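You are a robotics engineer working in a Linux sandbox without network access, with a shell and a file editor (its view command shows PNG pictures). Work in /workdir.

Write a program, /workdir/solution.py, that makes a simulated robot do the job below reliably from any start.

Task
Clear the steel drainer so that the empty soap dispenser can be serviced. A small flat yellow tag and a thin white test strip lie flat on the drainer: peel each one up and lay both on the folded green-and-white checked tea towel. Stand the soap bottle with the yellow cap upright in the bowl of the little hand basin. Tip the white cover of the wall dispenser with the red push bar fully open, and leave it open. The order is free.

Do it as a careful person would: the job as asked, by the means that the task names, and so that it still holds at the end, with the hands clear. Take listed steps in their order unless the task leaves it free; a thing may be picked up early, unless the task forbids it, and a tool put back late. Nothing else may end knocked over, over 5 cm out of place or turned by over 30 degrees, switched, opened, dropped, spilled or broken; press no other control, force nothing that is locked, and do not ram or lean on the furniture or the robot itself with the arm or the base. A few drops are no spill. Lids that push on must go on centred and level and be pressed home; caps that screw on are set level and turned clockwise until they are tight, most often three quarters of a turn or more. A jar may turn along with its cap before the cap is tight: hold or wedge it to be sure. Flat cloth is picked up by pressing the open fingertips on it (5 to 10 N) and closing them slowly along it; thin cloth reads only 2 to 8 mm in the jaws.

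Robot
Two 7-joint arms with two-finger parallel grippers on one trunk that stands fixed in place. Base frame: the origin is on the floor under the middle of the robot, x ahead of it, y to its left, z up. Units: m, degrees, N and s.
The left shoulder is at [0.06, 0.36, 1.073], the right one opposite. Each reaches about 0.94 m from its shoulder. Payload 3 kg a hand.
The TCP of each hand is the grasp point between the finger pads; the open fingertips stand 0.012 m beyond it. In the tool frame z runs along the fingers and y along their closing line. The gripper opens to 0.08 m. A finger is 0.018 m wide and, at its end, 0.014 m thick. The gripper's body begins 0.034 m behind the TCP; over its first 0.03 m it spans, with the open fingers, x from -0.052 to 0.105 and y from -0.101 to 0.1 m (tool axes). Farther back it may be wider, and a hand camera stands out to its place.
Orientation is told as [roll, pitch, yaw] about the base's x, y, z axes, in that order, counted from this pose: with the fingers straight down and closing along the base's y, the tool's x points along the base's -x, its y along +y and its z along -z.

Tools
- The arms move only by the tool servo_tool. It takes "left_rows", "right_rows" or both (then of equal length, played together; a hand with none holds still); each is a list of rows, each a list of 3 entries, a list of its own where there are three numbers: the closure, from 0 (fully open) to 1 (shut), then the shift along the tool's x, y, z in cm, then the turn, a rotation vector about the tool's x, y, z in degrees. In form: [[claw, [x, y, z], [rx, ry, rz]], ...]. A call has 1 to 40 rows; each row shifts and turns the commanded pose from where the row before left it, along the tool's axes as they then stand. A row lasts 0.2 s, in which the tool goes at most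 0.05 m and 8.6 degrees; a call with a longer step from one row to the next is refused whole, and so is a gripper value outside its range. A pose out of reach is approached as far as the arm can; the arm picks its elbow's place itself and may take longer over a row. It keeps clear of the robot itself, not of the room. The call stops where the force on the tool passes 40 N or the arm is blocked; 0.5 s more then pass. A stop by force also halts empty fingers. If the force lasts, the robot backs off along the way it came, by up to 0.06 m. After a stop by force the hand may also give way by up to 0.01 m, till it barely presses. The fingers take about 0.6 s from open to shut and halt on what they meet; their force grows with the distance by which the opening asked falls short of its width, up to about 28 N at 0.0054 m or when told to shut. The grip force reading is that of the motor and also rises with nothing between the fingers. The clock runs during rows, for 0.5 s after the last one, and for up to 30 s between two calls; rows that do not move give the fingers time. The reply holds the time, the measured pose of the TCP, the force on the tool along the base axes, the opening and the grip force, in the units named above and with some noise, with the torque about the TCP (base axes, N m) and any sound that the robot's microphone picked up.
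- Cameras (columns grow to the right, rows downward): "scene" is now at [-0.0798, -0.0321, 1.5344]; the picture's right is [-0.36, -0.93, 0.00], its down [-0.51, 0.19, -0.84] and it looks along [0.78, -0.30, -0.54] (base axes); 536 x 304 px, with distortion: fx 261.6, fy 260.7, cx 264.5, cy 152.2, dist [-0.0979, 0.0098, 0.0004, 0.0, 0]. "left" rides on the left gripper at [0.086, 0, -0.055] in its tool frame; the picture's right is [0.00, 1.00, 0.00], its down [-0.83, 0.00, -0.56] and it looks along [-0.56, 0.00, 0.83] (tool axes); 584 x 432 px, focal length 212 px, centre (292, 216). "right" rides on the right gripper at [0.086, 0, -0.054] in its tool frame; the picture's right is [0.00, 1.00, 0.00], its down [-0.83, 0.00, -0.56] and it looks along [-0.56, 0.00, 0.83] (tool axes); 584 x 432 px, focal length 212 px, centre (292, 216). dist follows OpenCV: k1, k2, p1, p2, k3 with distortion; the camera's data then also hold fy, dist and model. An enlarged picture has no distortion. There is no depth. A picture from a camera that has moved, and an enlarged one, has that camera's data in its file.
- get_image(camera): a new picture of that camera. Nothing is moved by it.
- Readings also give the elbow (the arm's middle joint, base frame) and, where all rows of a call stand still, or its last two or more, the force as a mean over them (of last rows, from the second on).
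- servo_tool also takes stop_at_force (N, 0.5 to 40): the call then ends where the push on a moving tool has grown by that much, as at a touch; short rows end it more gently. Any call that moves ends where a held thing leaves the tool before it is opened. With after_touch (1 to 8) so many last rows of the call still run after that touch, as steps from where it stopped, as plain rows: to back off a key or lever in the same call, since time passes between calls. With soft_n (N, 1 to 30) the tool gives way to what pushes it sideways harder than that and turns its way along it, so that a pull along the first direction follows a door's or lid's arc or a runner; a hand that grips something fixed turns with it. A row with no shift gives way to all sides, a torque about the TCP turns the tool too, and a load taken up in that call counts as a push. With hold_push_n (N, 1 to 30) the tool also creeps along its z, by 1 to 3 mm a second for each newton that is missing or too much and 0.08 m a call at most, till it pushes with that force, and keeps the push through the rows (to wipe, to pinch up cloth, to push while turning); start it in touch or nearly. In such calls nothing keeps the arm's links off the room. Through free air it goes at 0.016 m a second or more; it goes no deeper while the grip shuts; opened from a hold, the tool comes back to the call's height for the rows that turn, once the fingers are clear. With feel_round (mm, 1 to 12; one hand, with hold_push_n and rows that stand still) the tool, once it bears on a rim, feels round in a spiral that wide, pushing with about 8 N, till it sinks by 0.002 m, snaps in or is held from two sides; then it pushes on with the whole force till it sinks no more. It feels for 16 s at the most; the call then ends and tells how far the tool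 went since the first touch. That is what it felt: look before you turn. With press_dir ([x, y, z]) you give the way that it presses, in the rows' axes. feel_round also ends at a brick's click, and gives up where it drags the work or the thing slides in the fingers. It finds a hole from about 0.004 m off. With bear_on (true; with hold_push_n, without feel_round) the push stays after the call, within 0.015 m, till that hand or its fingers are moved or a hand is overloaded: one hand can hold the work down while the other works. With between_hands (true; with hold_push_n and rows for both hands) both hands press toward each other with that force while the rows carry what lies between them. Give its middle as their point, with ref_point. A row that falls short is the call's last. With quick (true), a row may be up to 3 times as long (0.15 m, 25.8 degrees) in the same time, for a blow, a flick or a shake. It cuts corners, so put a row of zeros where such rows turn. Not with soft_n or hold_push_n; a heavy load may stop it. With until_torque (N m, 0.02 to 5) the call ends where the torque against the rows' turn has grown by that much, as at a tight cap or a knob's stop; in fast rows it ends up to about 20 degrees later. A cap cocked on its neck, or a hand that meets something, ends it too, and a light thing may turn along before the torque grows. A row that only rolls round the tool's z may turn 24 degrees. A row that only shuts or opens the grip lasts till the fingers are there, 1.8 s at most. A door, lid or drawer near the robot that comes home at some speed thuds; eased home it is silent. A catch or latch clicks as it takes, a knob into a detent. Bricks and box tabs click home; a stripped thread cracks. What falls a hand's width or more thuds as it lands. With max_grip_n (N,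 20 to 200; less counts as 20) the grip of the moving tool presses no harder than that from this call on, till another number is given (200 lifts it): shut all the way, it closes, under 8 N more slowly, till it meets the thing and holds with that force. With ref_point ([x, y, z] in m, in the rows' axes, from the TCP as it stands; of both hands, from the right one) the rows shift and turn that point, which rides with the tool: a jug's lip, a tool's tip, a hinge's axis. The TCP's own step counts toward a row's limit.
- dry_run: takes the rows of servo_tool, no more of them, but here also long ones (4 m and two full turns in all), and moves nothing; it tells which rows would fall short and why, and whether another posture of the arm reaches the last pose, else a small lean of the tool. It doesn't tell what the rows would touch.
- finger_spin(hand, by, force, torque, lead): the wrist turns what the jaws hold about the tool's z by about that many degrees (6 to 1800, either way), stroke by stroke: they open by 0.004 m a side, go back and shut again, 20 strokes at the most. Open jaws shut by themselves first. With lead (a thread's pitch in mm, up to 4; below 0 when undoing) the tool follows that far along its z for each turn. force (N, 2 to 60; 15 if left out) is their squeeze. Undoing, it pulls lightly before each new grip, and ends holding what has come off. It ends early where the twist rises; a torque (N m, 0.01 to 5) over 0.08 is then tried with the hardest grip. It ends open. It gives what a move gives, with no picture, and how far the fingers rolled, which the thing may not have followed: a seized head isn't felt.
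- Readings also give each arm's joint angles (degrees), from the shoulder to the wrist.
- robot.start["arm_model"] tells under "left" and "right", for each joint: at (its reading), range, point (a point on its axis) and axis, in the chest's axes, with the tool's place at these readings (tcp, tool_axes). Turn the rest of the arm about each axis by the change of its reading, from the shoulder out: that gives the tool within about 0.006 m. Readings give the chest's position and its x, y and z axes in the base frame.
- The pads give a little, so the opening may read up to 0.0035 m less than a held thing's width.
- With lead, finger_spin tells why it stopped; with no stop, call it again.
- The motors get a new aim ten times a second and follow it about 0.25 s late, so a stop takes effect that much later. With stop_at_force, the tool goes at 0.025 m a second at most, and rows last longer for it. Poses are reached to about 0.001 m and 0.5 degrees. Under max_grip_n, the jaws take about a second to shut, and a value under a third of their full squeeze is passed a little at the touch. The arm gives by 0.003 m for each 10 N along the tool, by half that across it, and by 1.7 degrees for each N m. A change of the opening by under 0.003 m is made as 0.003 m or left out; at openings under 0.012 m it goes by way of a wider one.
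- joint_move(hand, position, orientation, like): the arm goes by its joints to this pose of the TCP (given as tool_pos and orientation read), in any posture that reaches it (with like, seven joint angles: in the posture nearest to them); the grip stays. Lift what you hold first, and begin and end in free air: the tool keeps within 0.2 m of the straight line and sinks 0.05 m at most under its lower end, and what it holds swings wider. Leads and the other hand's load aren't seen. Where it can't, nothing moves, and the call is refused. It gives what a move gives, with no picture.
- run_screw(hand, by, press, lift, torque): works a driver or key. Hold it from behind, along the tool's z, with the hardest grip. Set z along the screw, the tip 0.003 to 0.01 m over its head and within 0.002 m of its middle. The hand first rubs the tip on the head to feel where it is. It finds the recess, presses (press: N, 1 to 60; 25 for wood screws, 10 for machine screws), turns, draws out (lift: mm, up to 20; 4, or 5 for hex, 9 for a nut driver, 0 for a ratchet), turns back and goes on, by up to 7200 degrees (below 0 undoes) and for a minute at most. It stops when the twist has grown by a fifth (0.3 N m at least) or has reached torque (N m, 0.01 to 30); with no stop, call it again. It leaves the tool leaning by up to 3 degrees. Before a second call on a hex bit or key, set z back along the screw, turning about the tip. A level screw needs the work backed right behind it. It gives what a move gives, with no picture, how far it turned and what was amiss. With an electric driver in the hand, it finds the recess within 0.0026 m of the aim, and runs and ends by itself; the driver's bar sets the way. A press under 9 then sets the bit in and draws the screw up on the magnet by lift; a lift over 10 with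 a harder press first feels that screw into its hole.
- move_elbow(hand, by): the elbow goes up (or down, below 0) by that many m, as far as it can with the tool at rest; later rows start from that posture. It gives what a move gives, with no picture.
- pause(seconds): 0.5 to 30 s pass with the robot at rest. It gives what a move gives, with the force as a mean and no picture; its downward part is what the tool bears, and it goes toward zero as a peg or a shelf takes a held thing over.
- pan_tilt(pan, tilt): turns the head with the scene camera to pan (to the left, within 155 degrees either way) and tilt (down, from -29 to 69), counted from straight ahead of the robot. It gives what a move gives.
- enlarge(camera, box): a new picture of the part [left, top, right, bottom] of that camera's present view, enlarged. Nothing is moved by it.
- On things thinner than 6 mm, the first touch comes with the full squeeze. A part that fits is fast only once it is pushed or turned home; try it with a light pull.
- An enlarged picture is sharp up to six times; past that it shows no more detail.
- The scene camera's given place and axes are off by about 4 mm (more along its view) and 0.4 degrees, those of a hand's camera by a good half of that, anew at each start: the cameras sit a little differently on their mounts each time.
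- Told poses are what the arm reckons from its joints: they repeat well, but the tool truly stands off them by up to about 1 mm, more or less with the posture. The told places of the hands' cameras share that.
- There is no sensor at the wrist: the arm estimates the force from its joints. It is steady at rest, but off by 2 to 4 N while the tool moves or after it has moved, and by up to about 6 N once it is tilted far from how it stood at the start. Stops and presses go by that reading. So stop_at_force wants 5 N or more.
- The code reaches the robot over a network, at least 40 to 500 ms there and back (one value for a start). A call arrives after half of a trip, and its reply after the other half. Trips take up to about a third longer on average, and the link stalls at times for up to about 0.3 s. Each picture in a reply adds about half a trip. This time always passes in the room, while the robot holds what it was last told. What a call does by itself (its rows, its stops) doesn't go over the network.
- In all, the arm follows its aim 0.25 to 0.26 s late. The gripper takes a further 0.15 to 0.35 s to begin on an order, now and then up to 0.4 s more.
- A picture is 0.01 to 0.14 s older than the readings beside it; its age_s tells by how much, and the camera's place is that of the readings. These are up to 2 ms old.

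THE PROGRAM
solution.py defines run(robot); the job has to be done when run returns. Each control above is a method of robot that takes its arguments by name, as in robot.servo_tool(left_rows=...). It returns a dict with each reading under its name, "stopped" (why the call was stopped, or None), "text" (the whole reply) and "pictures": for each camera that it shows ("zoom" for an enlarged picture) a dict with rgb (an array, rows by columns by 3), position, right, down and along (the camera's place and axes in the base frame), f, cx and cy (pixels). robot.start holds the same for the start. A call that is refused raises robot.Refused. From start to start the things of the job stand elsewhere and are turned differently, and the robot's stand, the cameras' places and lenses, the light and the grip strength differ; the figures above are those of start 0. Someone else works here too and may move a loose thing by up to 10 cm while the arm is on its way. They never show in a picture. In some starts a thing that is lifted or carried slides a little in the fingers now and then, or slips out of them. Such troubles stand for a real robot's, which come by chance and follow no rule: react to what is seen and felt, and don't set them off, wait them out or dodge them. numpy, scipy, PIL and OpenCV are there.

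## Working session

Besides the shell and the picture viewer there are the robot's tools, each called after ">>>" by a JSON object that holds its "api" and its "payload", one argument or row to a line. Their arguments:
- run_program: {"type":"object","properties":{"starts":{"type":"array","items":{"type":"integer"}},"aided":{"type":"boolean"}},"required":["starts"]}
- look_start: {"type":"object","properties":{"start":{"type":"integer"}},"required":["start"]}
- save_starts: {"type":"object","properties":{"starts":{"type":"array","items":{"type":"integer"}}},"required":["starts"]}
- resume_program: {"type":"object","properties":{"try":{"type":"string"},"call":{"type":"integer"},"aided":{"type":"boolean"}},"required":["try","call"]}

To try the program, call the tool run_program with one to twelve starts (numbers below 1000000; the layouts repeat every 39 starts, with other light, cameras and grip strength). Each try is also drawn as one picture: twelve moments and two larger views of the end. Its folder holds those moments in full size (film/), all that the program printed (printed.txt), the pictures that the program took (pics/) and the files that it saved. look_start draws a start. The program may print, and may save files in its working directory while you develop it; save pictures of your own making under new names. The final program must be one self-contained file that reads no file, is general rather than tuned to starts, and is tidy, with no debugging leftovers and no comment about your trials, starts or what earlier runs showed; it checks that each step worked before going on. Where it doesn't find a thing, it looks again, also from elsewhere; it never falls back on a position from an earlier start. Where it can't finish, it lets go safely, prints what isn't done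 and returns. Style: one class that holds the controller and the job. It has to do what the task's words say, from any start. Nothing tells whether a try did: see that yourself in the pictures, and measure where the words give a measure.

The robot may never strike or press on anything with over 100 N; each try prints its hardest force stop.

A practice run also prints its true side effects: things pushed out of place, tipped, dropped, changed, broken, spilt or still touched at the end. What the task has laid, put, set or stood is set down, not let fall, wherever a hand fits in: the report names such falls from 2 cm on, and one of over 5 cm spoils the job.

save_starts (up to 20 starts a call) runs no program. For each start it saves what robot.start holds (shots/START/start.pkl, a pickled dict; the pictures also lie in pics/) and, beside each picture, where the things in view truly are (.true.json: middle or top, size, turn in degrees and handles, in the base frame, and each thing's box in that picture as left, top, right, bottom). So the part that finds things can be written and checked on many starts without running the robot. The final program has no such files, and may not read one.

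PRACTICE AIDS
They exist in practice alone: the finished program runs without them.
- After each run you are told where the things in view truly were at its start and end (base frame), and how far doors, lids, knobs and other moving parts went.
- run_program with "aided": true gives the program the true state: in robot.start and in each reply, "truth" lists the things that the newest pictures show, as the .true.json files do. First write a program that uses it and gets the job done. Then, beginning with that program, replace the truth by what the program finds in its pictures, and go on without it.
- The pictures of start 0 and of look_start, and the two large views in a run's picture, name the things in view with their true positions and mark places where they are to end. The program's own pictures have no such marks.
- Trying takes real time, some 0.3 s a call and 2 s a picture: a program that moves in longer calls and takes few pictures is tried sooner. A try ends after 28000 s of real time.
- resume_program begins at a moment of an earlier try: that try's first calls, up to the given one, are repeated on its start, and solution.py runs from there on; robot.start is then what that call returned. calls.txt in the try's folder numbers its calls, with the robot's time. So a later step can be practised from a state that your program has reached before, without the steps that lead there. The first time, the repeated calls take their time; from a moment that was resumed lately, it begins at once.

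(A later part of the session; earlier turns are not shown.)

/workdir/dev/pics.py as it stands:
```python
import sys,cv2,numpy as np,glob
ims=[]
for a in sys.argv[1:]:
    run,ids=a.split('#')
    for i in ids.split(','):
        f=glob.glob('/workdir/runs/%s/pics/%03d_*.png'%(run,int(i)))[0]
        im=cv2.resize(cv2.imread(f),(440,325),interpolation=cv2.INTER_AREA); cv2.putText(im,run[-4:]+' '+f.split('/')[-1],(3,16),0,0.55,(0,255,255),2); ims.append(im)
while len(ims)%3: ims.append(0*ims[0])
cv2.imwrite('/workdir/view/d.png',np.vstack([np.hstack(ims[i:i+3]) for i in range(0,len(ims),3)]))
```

View /workdir/runs/081_start4015/film.png

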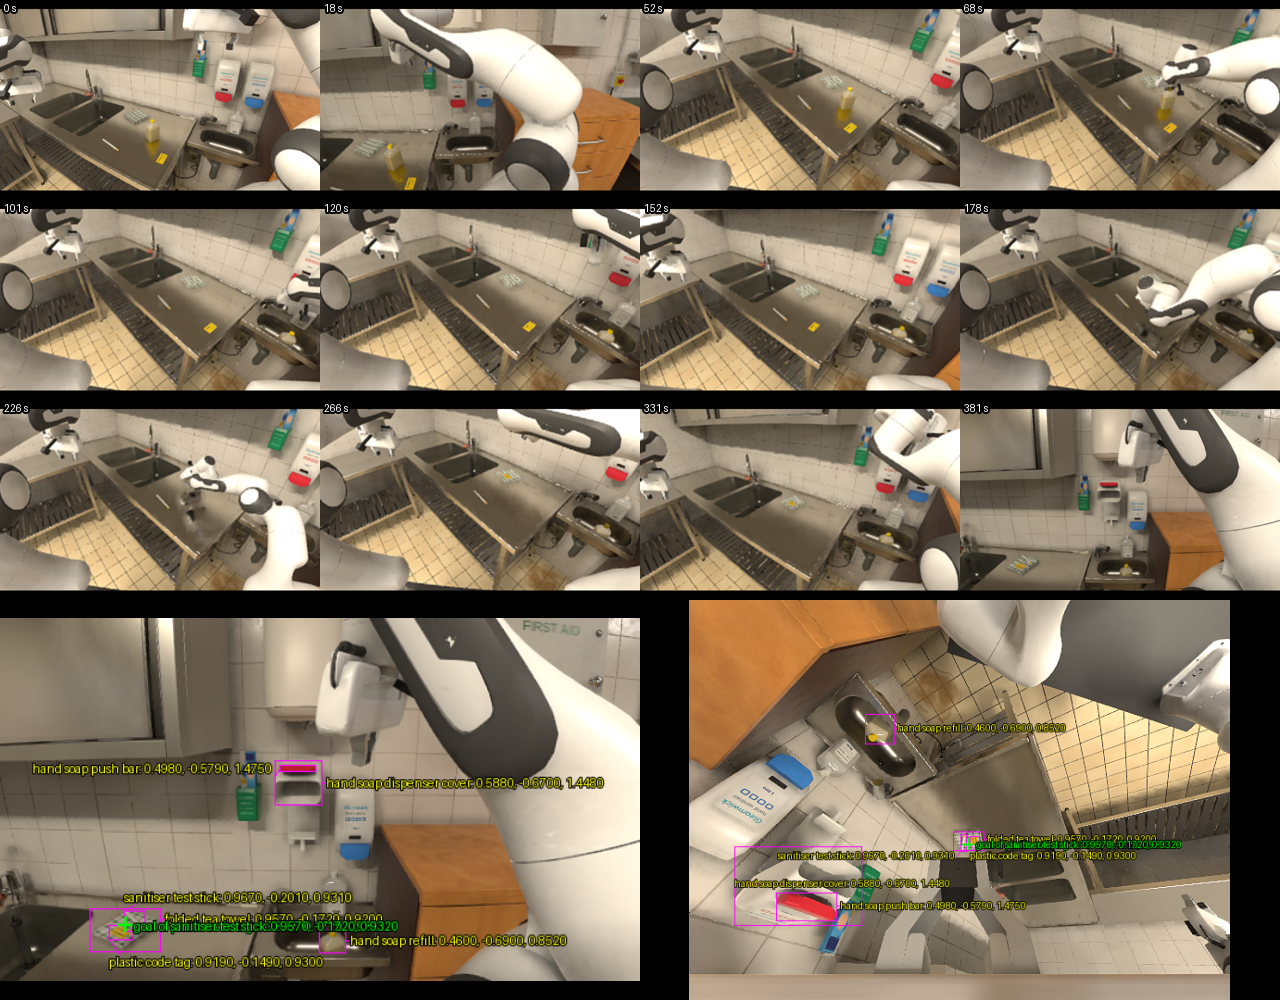

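View /workdir/view/e.png

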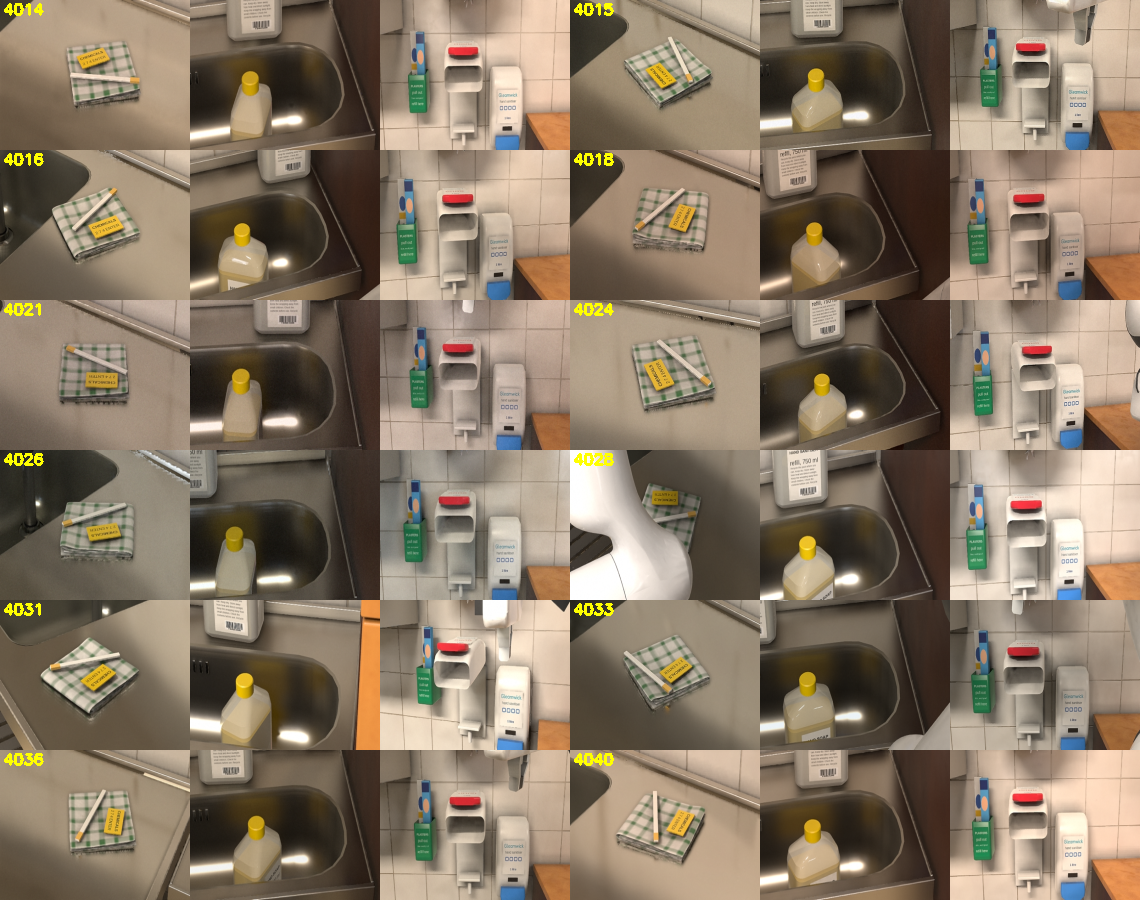

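```bash
cd /workdir; cat > solution.py <<'E'
def run(robot):
    s = robot.start
    print({k: s[k] for k in s if k.startswith("right_") or k == "stopped"})
    print([l for l in s["text"].split("\n") if not l.startswith(("left", "right_", "chest"))])
E
python dev/pics.py 081_start4015#85,87,120,122,153,156
```

```text
(no output)
```

>>> {"api": "resume_program", "payload": {
  "try": "081_start4015",
  "call": 104
}}

```text
start 4015: the program ran to its end; ended at 177 s after 0 calls; force stops 1, the hardest at 40 N; side effects: code tag is still touched; picture: runs/082_start4015/film.png
truly, at the start (base frame, m): plastic code tag middle [0.473, -0.227, 0.913], turned -43.0 degrees; folded tea towel middle [0.957, -0.172, 0.92], turned -64.0 degrees; sanitiser test stick middle [0.67, 0.047, 0.914], turned -145.0 degrees; hand soap refill middle [0.652, -0.225, 0.984], turned 108.0 degrees; hand basin top [0.482, -0.675, 0.78], turned -135.0 degrees; hand soap dispenser cover middle [0.616, -0.698, 1.306], turned to 0.0 degrees (shut 0.0, open 85.0)
truly, at the end (base frame, m): plastic code tag middle [0.538, -0.157, 0.913], turned -44.0 degrees; folded tea towel middle [0.957, -0.172, 0.92], turned -64.0 degrees; sanitiser test stick middle [0.67, 0.047, 0.914], turned -145.0 degrees; hand soap refill middle [0.46, -0.69, 0.852], turned 72.0 degrees; hand soap dispenser cover middle [0.616, -0.698, 1.306], turned to 0.0 degrees (shut 0.0, open 85.0)
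truly, parts that move: hand soap dispenser cover turns from 0 (shut) to 85 (open) degrees: 0 at the start, 0 to 0 on the way, 0 at the end; hand soap push bar slides from 0 (shut) to 12 (open) mm: -0 at the start, -0 to -0 on the way, -0 at the end; hand sanitiser dispenser cover turns from 0 (shut) to 85 (open) degrees: 0 at the start, 0 to 0 on the way, 0 at the end; hand sanitiser push bar slides from 0 (shut) to 12 (open) mm: -0 at the start, -0 to -0 on the way, -0 at the end; towel dispenser cover turns from 0 (shut) to 54 (open) degrees: 0 at the start, 0 to 0 on the way, 0 at the end
{'stopped': 'stopped in row 1 (right hand): the force on the tool passed its limit at 40 N (the readings are from after the stop); the commanded pose is now the measured one', 'right_tool_pos': [0.53, -0.1489, 0.9271], 'right_orientation': [0.3, 28.2, 137.1], 'right_force': [0.0, -1.6, 1.5], 'right_mean force': [-1.09, -1.33, 2.81], 'right_torque': [0.16, 0.09, 0.05], 'right_finger_gap': 0.0387, 'right_finger_force': 31.4, 'right_joint angles': [19.1, 6.1, 9.9, 136.5, -48.1, 38.9, -69.5], 'right_elbow': [0.1631, -0.3091, 1.379]}
['t: 177.3', "right joints allow a turn about the tool's z of: [190.0, -140.0]", 'head pan, tilt: [5.0, 39.0]', 'stops so far: 1, the hardest at 40 N', 'stopped in row 1 (right hand): the force on the tool passed its limit at 40 N (the readings are from after the stop); the commanded pose is now the measured one']
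```

```bash
cd /workdir; cp dev/final_v9.txt solution.py; wc -l solution.py
```

```text
1539 solution.py
```

View /workdir/view/d.png

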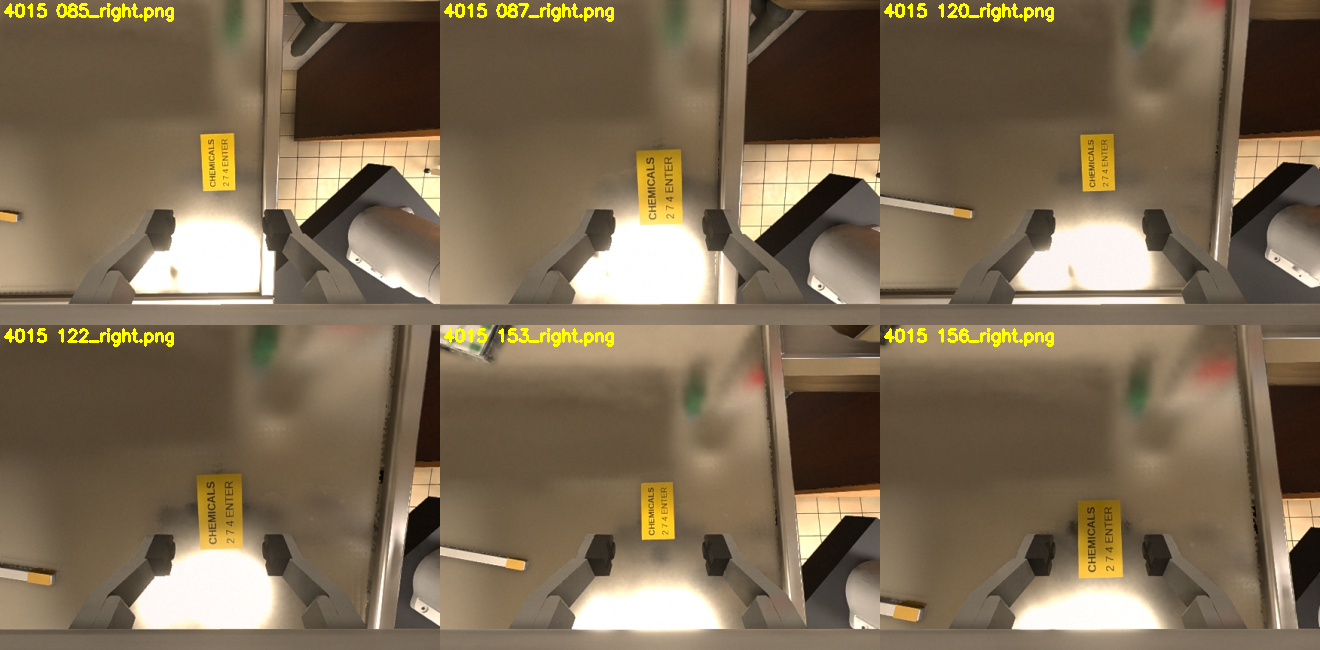

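```bash
cd /workdir && cmp solution.py dev/final_v9.txt && echo SAME && wc -l solution.py && python -c "import ast;ast.parse(open('solution.py').read());print('parses')" && grep -nE "open\(|pickle|truth|imwrite|\.save\(|json|start ?[0-9]|trial|debug" solution.py | head -20; grep -nE "^(class|def|import|from) " solution.py
```

```text
SAME
1539 solution.py
parses
6:from collections import Counter, namedtuple
7:from itertools import product
9:import cv2
10:import numpy as np
11:from scipy.optimize import least_squares
12:from scipy.spatial.transform import Rotation
133:class Trouble(Exception):
137:def unit(v):
142:def turn(axis, angle):
153:def heading(angle):
157:def wrap(angle, period=2 * np.pi):
161:def downward(yaw, lean=0.0):
166:def between(start, end, count):
174:def steps(start, end, length, angle):
180:def tips_below(lean):
185:def lean_cost(lean):
190:def raised(pose, height, back=0.0):
195:def carried(pose, start, end):
201:def outline(thing, length, width):
207:def outside(points, thing, length, width):
213:def tiles(count):
219:def towel_high(thing):
224:def fingerprints(thing, gap):
233:def project(view, points):
238:def sights(view, pixels):
244:def shades(rgb):
250:def edge(shade, contrast, weight, start, end, count, margin, reverse=0.0):
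257:def silhouette(sections, eye, count, margin):
271:def clues(name, margin, eye):
298:def match(view, name, around, radius, yaws, step):
335:def candidates(view, name, around, radius):
344:def ranked(sightings):
349:def sharpen(view, name, thing):
358:def mount_error(view, pose):
376:def patches(view, colour):
394:def misfit(view, corners, patch):
400:def matching(view, colour, corners):
408:def displacement(view, solids):
420:def tilted_tag(view, patch, towel):
436:def red_bar(angle):
441:def bar_pair(view):
459:def squareness(view):
474:class Job:
1538:def run(robot):
```

```bash
cd /workdir && sed -n 1,420p solution.py
```

```text
"""Clears the drainer, stands the soap bottle in the hand basin and opens the soap dispenser.

All places are in a room frame that is fitted to the pictures: its origin is on the floor under
the hinge of the soap dispenser, x points into the wall, y to the left along it and z up.
"""
from collections import Counter, namedtuple
from itertools import product

import cv2
import numpy as np
from scipy.optimize import least_squares
from scipy.spatial.transform import Rotation

HANDS = ("left", "right")
UP = np.array([0.0, 0.0, 1.0])
FINGERS_DOWN = np.diag([-1.0, 1.0, -1.0])

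# ---- the arm (the left one is the mirror image of the right one)
SHOULDER = np.array([0.06, -0.36, 1.073])
UPPER_ARM = np.array([0.0825, 0.0, 0.316])
FOREARM = np.array([-0.0825, 0.0, 0.384])
WRIST_TO_TCP = np.array([-0.088, 0.0, 0.207])
Q_MIN = np.radians([-164, -99, -164, 6, -164, -33, -209])
Q_MAX = np.radians([164, 99, 164, 174, 164, 179, 119])
READY = (-15, -15, 0, 100, 0, 95, -30)      # a posture from which the work is near
SAG = 0.07                  # for each radian of a joint move, elbow and wrist may sink so much more than the tool
TIP = 0.012                 # the fingertips stand this far beyond the TCP
FINGER_HALF_WIDTH = 0.009
FINGER_THICKNESS = 0.014
FULL_GAP = 0.08
# what a hand's camera sees of its gripper, in the tool frame: a shut finger, the palm, the back of an open pad
FINGER = np.array([(x, y, z) for x in (-0.011, 0.011)
                   for y, z in ((0, 0.011), (0.015, 0.011), (0, -0.01), (0.008, -0.036), (0.034, -0.036))])
PALM = np.array(list(product((-0.05, 0.021), (-0.15, 0.15), (-0.034, -0.06))))
PAD_EDGE = np.array([(0.01, 0.0488, 0.011), (0.01, 0.0485, -0.006), (-0.008, 0.048, -0.006)])
# balls that cover the arm: link, x, y, z in the link's frame, radius; the fingers come last
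BALLS = np.array([
    (1, 0, 0.06, 0, 0.075), (1, 0, -0.06, 0, 0.075), (1, 0, 0, 0.12, 0.062), (1, 0, 0, 0.18, 0.06),
    (2, 0, 0, 0.23, 0.062), (2, 0.04, 0.03, 0.28, 0.06),
    (3, 0, 0.055, 0, 0.065), (3, 0, -0.055, 0, 0.065), (3, -0.045, -0.03, 0.05, 0.06),
    (3, -0.0825, 0, 0.1, 0.06), (4, 0, 0, -0.22, 0.06), (4, 0, 0.04, -0.175, 0.055),
    (4, 0, 0.075, -0.13, 0.04), (4, 0, 0.085, -0.085, 0.04), (4, 0, 0.085, -0.045, 0.04),
    (4, 0, 0.07, 0, 0.06), (5, 0, 0, 0, 0.055), (5, -0.045, 0, 0, 0.055),
    (5, -0.088, 0, -0.025, 0.055), (5, -0.088, 0, 0.02, 0.052), (6, 0, 0, -0.13, 0.05),
    *[(6, 0, y, -0.122, 0.03) for y in (-0.05, 0.05)],
    *[(6, 0, y, -0.105, 0.025) for y in (-0.08, 0.08)],
    *[(6, 0, y, -0.086, 0.03) for y in (-0.075, -0.038, 0, 0.038, 0.075)],
    *[(6, 0, y, -0.055, 0.023) for y in (-0.082, -0.055, -0.027, 0, 0.027, 0.055, 0.082)],
    (6, -0.036, 0, -0.085, 0.024), (6, 0.05, 0, -0.085, 0.012), (6, 0.086, 0, -0.058, 0.024),
    *[(6, 0, y, -0.008, 0.022) for y in (-0.045, 0, 0.045)]])
FINGER_BALLS = 3
SHOULDER_BALLS = 2
UPPER_ARM_BALLS = 6
FIRST_WRIST_BALL = 15
# balls that cover the head and its mast, in the base frame
MAST = np.array([(-0.12, 0, z, 0.04) for z in np.arange(0.8, 1.5, 0.07)] + [(-0.11, 0, 1.55, 0.12)])

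# ---- the fixed furniture, as boxes: x from, x to, y from, y to, z from, z to
DRAINER_Z = 0.912
FURNITURE = {
    "wall": (0.012, 0.5, -2, 3, 0, 3),
    "sink unit": (-0.69, 0.1, 0.158, 2.5, 0, DRAINER_Z),
    "front rim": (-0.69, -0.673, 0.158, 2.5, 0.8, 0.924),
    "side rim": (-0.69, 0.1, 0.158, 0.178, 0.8, 0.924),
    "sink tap": (-0.3, 0.1, 1.1, 1.35, 0.9, 1.3),
    "basin": (-0.295, 0.1, -0.275, 0.148, 0.5, 0.914),
    "basin tap": (-0.1, 0.1, 0.05, 0.135, 0.9, 1.045),
    "spout": (-0.155, -0.07, 0.0, 0.08, 0.99, 1.055),
    "sanitiser bottle": (-0.072, 0.1, -0.195, -0.095, 0.9, 1.07),
    "soap dispenser": (-0.107, 0.1, -0.065, 0.065, 1.152, 1.42),
    "sanitiser dispenser": (-0.107, 0.1, -0.243, -0.113, 1.152, 1.42),
    "plaster box": (-0.09, 0.1, 0.135, 0.23, 1.275, 1.515),
    "wall cupboard": (-0.37, 0.1, 0.235, 2.5, 1.5, 2.5),
    "paper dispenser": (-0.25, 0.1, -0.16, 0.11, 1.6, 2.1),
    "first aid box": (-0.2, 0.1, -1.0, -0.4, 1.55, 2.1),
    "cabinet": (-0.468, 0.1, -1.5, -0.273, 0, 1.243),
    "cabinet handles": (-0.51, -0.4, -1.0, -0.5, 0, 1.14),
}
OVER_DRAINER = (-0.67, -0.02, 0.16, 0.8, 0.9, 1.06)     # where the bottle may stand
OPEN_COVER = (-0.275, 0.1, -0.065, 0.065, 1.152, 1.53)
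DRAINER = (-0.673, -0.012, 0.178, 0.8)      # inside its rims: x from, x to, y from, y to
BASIN = (-0.26, -0.093, -0.25, 0.09)
BASIN_FLOOR = np.array([-0.169, -0.079, 0.78])
BASIN_APPROACH = ((-0.25, 0.235), (-0.235, -0.04))      # straight across the drainer's rim and past the spout
HINGE = np.array([0.0, 0.0, 1.398])
BAR_EDGE = np.array([-0.088, 0.0, 1.153])   # the red bar's lower back edge, by which the cover is lifted
BAR = np.array([(x, side * y, z) for side in (-1, 1) for x, y, z in (       # the red bar's corners
    (-0.0985, 0.047, 1.203), (-0.09, 0.0466, 1.2034), (-0.092, 0.048, 1.171), (-0.106, 0.047, 1.168),
    (-0.091, 0.027, 1.1556), (-0.11, 0.0275, 1.154))])
TO_BLUE_BAR = np.array([0.0, -0.178, 0.0])
FULLY_OPEN = np.radians(85)

# ---- the loose things: length, width, height
FALLEN = "fallen bottle"
SIZES = {"towel": (0.152, 0.152, 0.017), "bottle": (0.081, 0.055, 0.144), FALLEN: (0.144, 0.081, 0.055),
         "tag": (0.07, 0.04, 0.002), "strip": (0.16, 0.01, 0.004)}
CAP_WIDTH, CAP_HEIGHT = 0.028, 0.017
# the bottle's cross sections: how far from its middle, width, thickness, radius of the corners
BODY = ((-0.072, 0.077, 0.051, 0.01), (0.035, 0.081, 0.055, 0.01), (0.056, 0.028, 0.028, 0.014))
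CAP = ((0.057, 0.027, 0.027, 0.0135), (0.072, 0.027, 0.027, 0.0135))
STRIP_PAD = 0.022           # the length of its orange end
CHECK = 0.034               # from one green stripe of the towel to the next; there are five each way
FLAT = ("tag", "strip")
BOTTLES = ("bottle", FALLEN)
OVERHANG = {"tag": -0.004, "strip": 0.012}      # the most that each is meant to stand out over the towel
# how each is sought: the height and thickness of what is seen of it (of the bottle, its cap), the turn
# after which it looks the same, the steps of the search in turn and in place, and the least score
Look = namedtuple("Look", "height thickness period swing step sure")
LOOKS = {"towel": Look(0.008, 0, 90, 5, 0.003, 0.47), "bottle": Look(0.1355, CAP_HEIGHT, 1, 1, 0.002, 0.81),
         FALLEN: Look(0.0265, 0, 360, 6, 0.0025, 0.72),
         "tag": Look(0.001, 0.002, 180, 10, 0.0025, 0.6), "strip": Look(0.002, 0.004, 360, 4, 0.002, 0.71)}
# for patches of each colour: the weights of red, green and blue, the least shade, and the share of a patch's
# size under which a part of it is too thin to belong to it (the steel mirrors the edge of a tilted tag)
PATCHES = {"red": ((1, -1, 0), 0.4, 0), "blue": ((-1, 0, 1), 0.4, 0), "yellow": ((0.5, 0.5, -1), 0.7, 0.12)}
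HIDDEN = 0.4                # what a clue counts for where it is out of sight
GLARE = 205                 # nothing white stands out from steel that is as bright as this
TOWEL_Z = DRAINER_Z + SIZES["towel"][2]
CARRY = 0.035               # how high things are carried
SLIDE = 0.05                # how far a flat thing is drawn from where it cannot be pinched
LEANS = np.radians([0, -15, 15, -28, -40, -52])
STEPS = {"bottle": "stand the soap bottle in the basin", "tag": "lay the tag on the towel",
         "strip": "lay the test strip on the towel", "cover": "tip the dispenser's cover open"}
CAMERA = np.array([0.086, 0, -0.055])       # in the tool frame
CAMERA_LEAN = np.radians(34)
TRIES = 8                   # for each step

# a shade that is stronger, by about the contrast, at the inner points of a thing than at the outer ones;
# reverse tells how much the opposite contrast counts
Clue = namedtuple("Clue", "shade contrast reverse weight inner outer")
Thing = namedtuple("Thing", "at yaw")       # the middle of its underside, the way of its long side


class Trouble(Exception):
    """A step did not go as planned."""


def unit(v):
    v = np.asarray(v, float)
    return v / np.linalg.norm(v, axis=-1, keepdims=True)


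def turn(axis, angle):
    """Rotation matrices about the x (0), y (1) or z (2) axis."""
    i, j = (axis + 1) % 3, (axis + 2) % 3
    R = np.zeros(np.shape(angle) + (3, 3))
    R[..., axis, axis] = 1
    R[..., i, i] = R[..., j, j] = np.cos(angle)
    R[..., j, i] = np.sin(angle)
    R[..., i, j] = -R[..., j, i]
    return R


def heading(angle):
    return np.stack([np.cos(angle), np.sin(angle), 0.0 * angle], -1)


def wrap(angle, period=2 * np.pi):
    return (angle + period / 2) % period - period / 2


def downward(yaw, lean=0.0):
    """Tool axes with level closing line; the fingers lean towards yaw, away from the camera."""
    return turn(2, yaw) @ turn(1, -lean) @ FINGERS_DOWN


def between(start, end, count):
    """So many poses from start (left out) to end, on the straight way."""
    (p0, R0), (p1, R1) = start, end
    share = np.arange(1, count + 1)[:, None] / count
    swing = Rotation.from_matrix(R0.T @ R1).as_rotvec()
    return p0 + share * (p1 - p0), R0 @ Rotation.from_rotvec(share * swing).as_matrix()


def steps(start, end, length, angle):
    """The number of steps of at most this length and angle from one pose to another."""
    swing = np.arccos(np.clip((np.trace(start[1].T @ end[1]) - 1) / 2, -1, 1))
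    return max(1, int(np.ceil(max(np.linalg.norm(end[0] - start[0]) / length, swing / angle))))


def tips_below(lean):
    """How far the lowest edge of leaning fingers is under the TCP."""
    return TIP * np.cos(lean) + FINGER_HALF_WIDTH * abs(np.sin(lean))


def lean_cost(lean):
    """Upright fingers grip best; the greatest lean is only for the edge of the reach."""
    return abs(lean) + 3 * (lean == LEANS[-1])


def raised(pose, height, back=0.0):
    """The pose moved up, and back along the fingers."""
    return pose[0] + height * UP - back * pose[1][:, 2], pose[1]


def carried(pose, start, end):
    """The pose moved along with a thing that goes from start to end."""
    R = turn(2, end.yaw - start.yaw)
    return end.at + R @ (pose[0] - start.at), R @ pose[1]


def outline(thing, length, width):
    """Points round a level rectangle; thing.at may hold many places."""
    edge = [(u, v, 0) for u in np.linspace(-1, 1, 9) for v in (-1, 0, 1) if abs(u) == 1 or v]
    return thing.at[..., None, :] + (np.array(edge) * [length / 2, width / 2, 0]) @ turn(2, thing.yaw).T


def outside(points, thing, length, width):
    """How far points are outside a level rectangle; below zero they are inside."""
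    over = np.abs((points - thing.at) @ turn(2, thing.yaw))[..., :2] - [length / 2, width / 2]
    return np.linalg.norm(np.maximum(over, 0), axis=-1) + np.minimum(over.max(-1), 0)


def tiles(count):
    """The middles of so many by so many equal parts of the drainer."""
    x, y = (np.linspace(low, high, 2 * count + 1)[1::2] for low, high in (DRAINER[:2], DRAINER[2:]))
    return np.array(list(product(x, y, [DRAINER_Z])))


def towel_high(thing):
    """Whether a flat thing lies at the height of the towel's top."""
    return thing.at[2] > TOWEL_Z - 0.005


def fingerprints(thing, gap):
    """Points round the two fingertips that stand on either side of a thing."""
    aside = (gap + FINGER_THICKNESS) / 2 * heading(thing.yaw + np.pi / 2)
    return np.concatenate([outline(Thing(thing.at + side * aside, thing.yaw), 2 * FINGER_HALF_WIDTH, FINGER_THICKNESS)
                           for side in (-1, 1)], -2)


# ---------------------------------------------------------------------- finding things in pictures

def project(view, points):
    local = (points - view["position"]) @ view["axes"]
    return view["f"] * local[..., :2] / np.maximum(local[..., 2:], 1e-3) + [view["cx"], view["cy"]]


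def sights(view, pixels):
    """The lines of sight through pixels."""
    flat = (np.asarray(pixels, float) - [view["cx"], view["cy"]]) / view["f"]
    return unit(np.concatenate([flat, np.ones_like(flat[..., :1])], -1) @ view["axes"].T)


def shades(rgb):
    """Measures of colour whose contrasts depend on neither the exposure nor the colour cast."""
    r, g, b = np.log(np.moveaxis(rgb, -1, 0) + np.float32(10))
    return {"yellow": (r + g) / 2 - b, "green": g - r, "white": b, "red": r - g - abs(g - b), "blue": b - r}


def edge(shade, contrast, weight, start, end, count, margin, reverse=0.0):
    """A clue across a straight edge that has the thing to its left."""
    points = np.linspace(start, end, 2 * count + 1)[1::2]
    out = margin * unit([end[1] - start[1], start[0] - end[0]])
    return Clue(shade, contrast, reverse, weight, points - out, points + out)


def silhouette(sections, eye, count, margin):
    """Points inside and outside a lying solid's outline, as the eye sees it at the level of its axis."""
    ways = heading(np.radians(np.arange(15, 360, 30)))[:, :2]
    solid = np.array([(x, *(radius * way + np.sign(way) * (np.array(size) / 2 - radius)))
                      for x, *size, radius in sections for way in ways])
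    flat = eye[:2] + (solid - eye)[:, :2] * eye[2] / (eye[2] - solid[:, 2:])
    hull = cv2.convexHull(np.float32(flat))[:, 0]
    hull = np.vstack([hull, hull[:1]])
    along = np.append(0, np.cumsum(np.linalg.norm(np.diff(hull, axis=0), axis=1)))
    marks = np.array([np.interp(np.linspace(0, along[-1], count + 1), along, side) for side in hull.T]).T
    points, out = (marks[1:] + marks[:-1]) / 2, margin * unit(np.diff(marks, axis=0))[:, ::-1] * [1, -1]
    return points - out, points + out


def clues(name, margin, eye):
    """What a thing looks like from above, probed so far to either side of its edges."""
    if name == FALLEN:
        cap, body = silhouette(CAP, eye, 12, margin), silhouette(BODY, eye, 48, margin)
        return [Clue("yellow", 0.35, 0, 0.4, *cap),
                *[Clue("white", 0.15, 1, 0.05, *part) for part in zip(*(np.split(side, 12) for side in body))]]
    if name == "bottle":
        rim = heading(np.radians(np.arange(24) * 15 - 37.5))[:, :2].reshape(4, 6, 2)
        return [Clue("yellow", 0.35, 0, 0.25, arc * (CAP_WIDTH / 2 - margin), arc * (CAP_WIDTH / 2 + margin))
                for arc in rim]
    if name == "towel":
        spots, cells = (np.array(list(product(np.arange(-last, last + 1), repeat=2))) * CHECK for last in (2, 1.5))
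        ways = CHECK / 2 * np.array([(1, 0), (0, 1), (-1, 0), (0, -1)])
        return ([Clue("green", 0.1, 0, 0.375, spots, spots + np.where(spots > 0, -way, way)) for way in ways[:2]]
                + [Clue("white", 0.09, 0, 0.0625, cells, cells + way) for way in ways])
    x, y = np.array(SIZES[name][:2]) / 2
    if name == "tag":
        corners = [(x, -y), (x, y), (-x, y), (-x, -y), (x, -y)]
        return [edge("yellow", 0.45, 0.25, a, b, 5, margin) for a, b in zip(corners, corners[1:])]
    pad, half = x - STRIP_PAD, -STRIP_PAD / 2
    tip = [(pad, -y), (x, -y), (x, y), (pad, y), (pad, -y)]
    shaft = [(pad, y), (half, y), (-x, y), (-x, -y), (half, -y), (pad, -y)]
    return ([edge("yellow", 0.2, 0.1, a, b, 2, margin) for a, b in zip(tip, tip[1:])]
            + [edge("white", 0.1, 0.12, a, b, count, margin, 0.7)
               for a, b, count in zip(shaft, shaft[1:], (6, 6, 2, 6, 6))])


def match(view, name, around, radius, yaws, step):
    """How well a thing fits the picture at the places of a level grid: scores, best yaws, places."""
    height, thickness = LOOKS[name].height, LOOKS[name].thickness
    count, border = int(radius / step), int((SIZES[name][0] * 0.6 + SIZES[name][1] * 0.2 + 0.02) / step)
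    ticks = np.arange(-count - border, count + border + 1) * step
    grid = np.stack(np.broadcast_arrays(ticks[:, None], ticks, height), -1) + around
    sight = around + height * UP - view["position"]
    rgb = cv2.GaussianBlur(view["rgb"], (0, 0), 0.3 + 0.4 * step * view["f"] / np.linalg.norm(sight))
    pixels = project(view, grid).astype(np.float32)
    top = cv2.remap(rgb.astype(np.float32), pixels, None, cv2.INTER_LINEAR)
    maps = shades(top)
    maps["green"] = cv2.dilate(maps["green"], np.ones((3, 3)))              # the towel's check is wavy,
    maps["green"][(maps["yellow"] > 0.9) | (top[..., 0] > 240)] = np.nan    # and the tag or glare may hide it
    for values in maps.values():
        values[cv2.remap(view["free"], pixels, None, cv2.INTER_NEAREST) == 0] = np.nan
    ground = dict(maps, white=np.where(top[..., 2] > GLARE, np.nan, maps["white"]))
    skew = thickness / 2 * sight[:2] / sight[2]

    def window(values, offset):
        i, j = border + np.clip(np.round(offset / step).astype(int), -border, border)
        return values[i:i + 2 * count + 1, j:j + 2 * count + 1]

    scores = np.zeros((len(yaws), 2 * count + 1, 2 * count + 1), np.float32)
    for score, yaw in zip(scores, yaws):
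        R = turn(2, yaw)[:2, :2]
        for clue in clues(name, 1.6 * step, -sight @ turn(2, yaw)):
            total, hidden = np.float32(0), np.float32(0)
            for inner, outer in zip(clue.inner @ R.T, clue.outer @ R.T):
                grown = skew * np.sign((outer - inner) @ skew)
                rise = window(maps[clue.shade], inner + grown) - window(ground[clue.shade], outer + grown)
                seen = np.tanh(rise / clue.contrast)
                total, hidden = total + np.where(np.isnan(seen), 0, seen), hidden + np.isnan(seen)
            total = np.maximum(total, -clue.reverse * total) + HIDDEN * hidden
            score += clue.weight * np.log(np.maximum(total / len(clue.inner), 0.05))
    return np.exp(scores.max(0)), yaws[scores.argmax(0)], window(grid, np.zeros(2)) - height * UP


def candidates(view, name, around, radius):
    """The likeliest places of a thing near a point, each with its score, best first."""
    look = LOOKS[name]
    score, yaw, at = match(view, name, around, radius, np.radians(np.arange(0, look.period, look.swing)), look.step)
    peaks = np.argwhere(score == cv2.dilate(score, np.ones((11, 11))))
    peaks = peaks[np.argsort(-score[tuple(peaks.T)])[:8]]
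    return [(score[i, j], Thing(at[i, j], yaw[i, j])) for i, j in peaks]


def ranked(sightings):
    """Sightings in the order of their scores, best first."""
    return sorted(sightings, key=lambda sighting: -sighting[0])


def sharpen(view, name, thing):
    """The exact place of a thing that was roughly found."""
    look = LOOKS[name]
    yaws = thing.yaw + np.radians(look.swing) * np.linspace(-1, 1, 11)
    score, yaw, at = match(view, name, thing.at, 2.5 * look.step, yaws, look.step / 3)
    best = np.unravel_index(score.argmax(), score.shape)
    return Thing(at[best], yaw[best])


def mount_error(view, pose):
    """Where a hand's camera truly is, against its told place, by the edges of its open fingers' pads."""
    edges = np.concatenate([np.linspace(a, b, 11)[2:-2] for a, b in zip(PAD_EDGE, PAD_EDGE[1:])])
    bright = cv2.GaussianBlur(shades(view["rgb"])["white"], (0, 0), 0.8)
    best = np.zeros(3)
    for reach in (0.012, 0.0015):
        offsets = best + np.array(list(product(np.linspace(-reach, reach, 21), repeat=3)))
        score = 0
        for side in (-1, 1):
            points = pose[0] + (edges * [1, side, 1] - offsets[:, None]) @ pose[1].T
            pixels = project(view, points).astype(np.float32)
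            finger, pad = (cv2.remap(bright, pixels + np.float32([aside, 0]), None, cv2.INTER_LINEAR)
                           for aside in (2 * side, -2 * side))
            score += np.tanh((finger - pad) / 0.6).mean(-1) / 2
        best = offsets[score.argmax()]
    return best, score.max()


def patches(view, colour):
    """The outlines of the patches of a colour in a picture, largest first."""
    rgb = cv2.GaussianBlur(view["rgb"].astype(np.float32), (0, 0), 0.7)
    weights, least, thin = PATCHES[colour]
    excess = rgb @ np.float32(weights)
    _, labels, stats, _ = cv2.connectedComponentsWithStats(np.uint8(shades(rgb)[colour] > least))
    found = []
    for k in 1 + np.argsort(-stats[1:, cv2.CC_STAT_AREA])[:6]:
        if stats[k, cv2.CC_STAT_AREA] > 40:
            near = cv2.dilate(np.uint8(labels == k), np.ones((5, 5))) > 0
            inside = np.uint8(near & (excess > np.percentile(excess[labels == k], 30) / 2))
            reach = int(thin / 2 * np.sqrt(inside.sum()))
            inside &= cv2.dilate(cv2.erode(inside, None, iterations=reach), None, iterations=2 * reach)
            contours = cv2.findContours(inside, cv2.RETR_EXTERNAL, cv2.CHAIN_APPROX_SIMPLE)[0]
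            found += [contour[:, 0].astype(float) for contour in sorted(contours, key=cv2.contourArea)[-1:]]
    return found


def misfit(view, corners, patch):
    """By how many pixels the silhouette of a solid stands out over a patch, all round."""
    ways = heading(np.radians(np.arange(0, 360, 15)))[:, :2].T
    return (project(view, corners) @ ways).max(0) - (patch @ ways).max(0) - 0.3


def matching(view, colour, corners):
    """The patch of this colour, if there is one, that has the size of a solid and lies about where it does."""
    size = np.ptp(project(view, corners), axis=0).max()
    misses = [(misfit(view, corners, patch) / size, patch) for patch in patches(view, colour)]
    return [patch for miss, patch in misses
            if np.abs(miss).max() < 0.5 and np.abs(miss + np.roll(miss, len(miss) // 2)).max() < 0.2][:1]


def displacement(view, solids):
    """How far coloured solids (colour and corners) stand off their places in a picture, or None."""
    seen = [(corners, patch) for colour, corners in solids for patch in matching(view, colour, corners)]
    if not seen:
        return None

    def misses(shift):
        return np.concatenate([shift[2:] / 0.003] + [misfit(view, corners + shift, patch) for corners, patch in seen])

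    return least_squares(misses, np.zeros(3), x_scale=0.001, loss="soft_l1").x


def tilted_tag(view, patch, towel):
```

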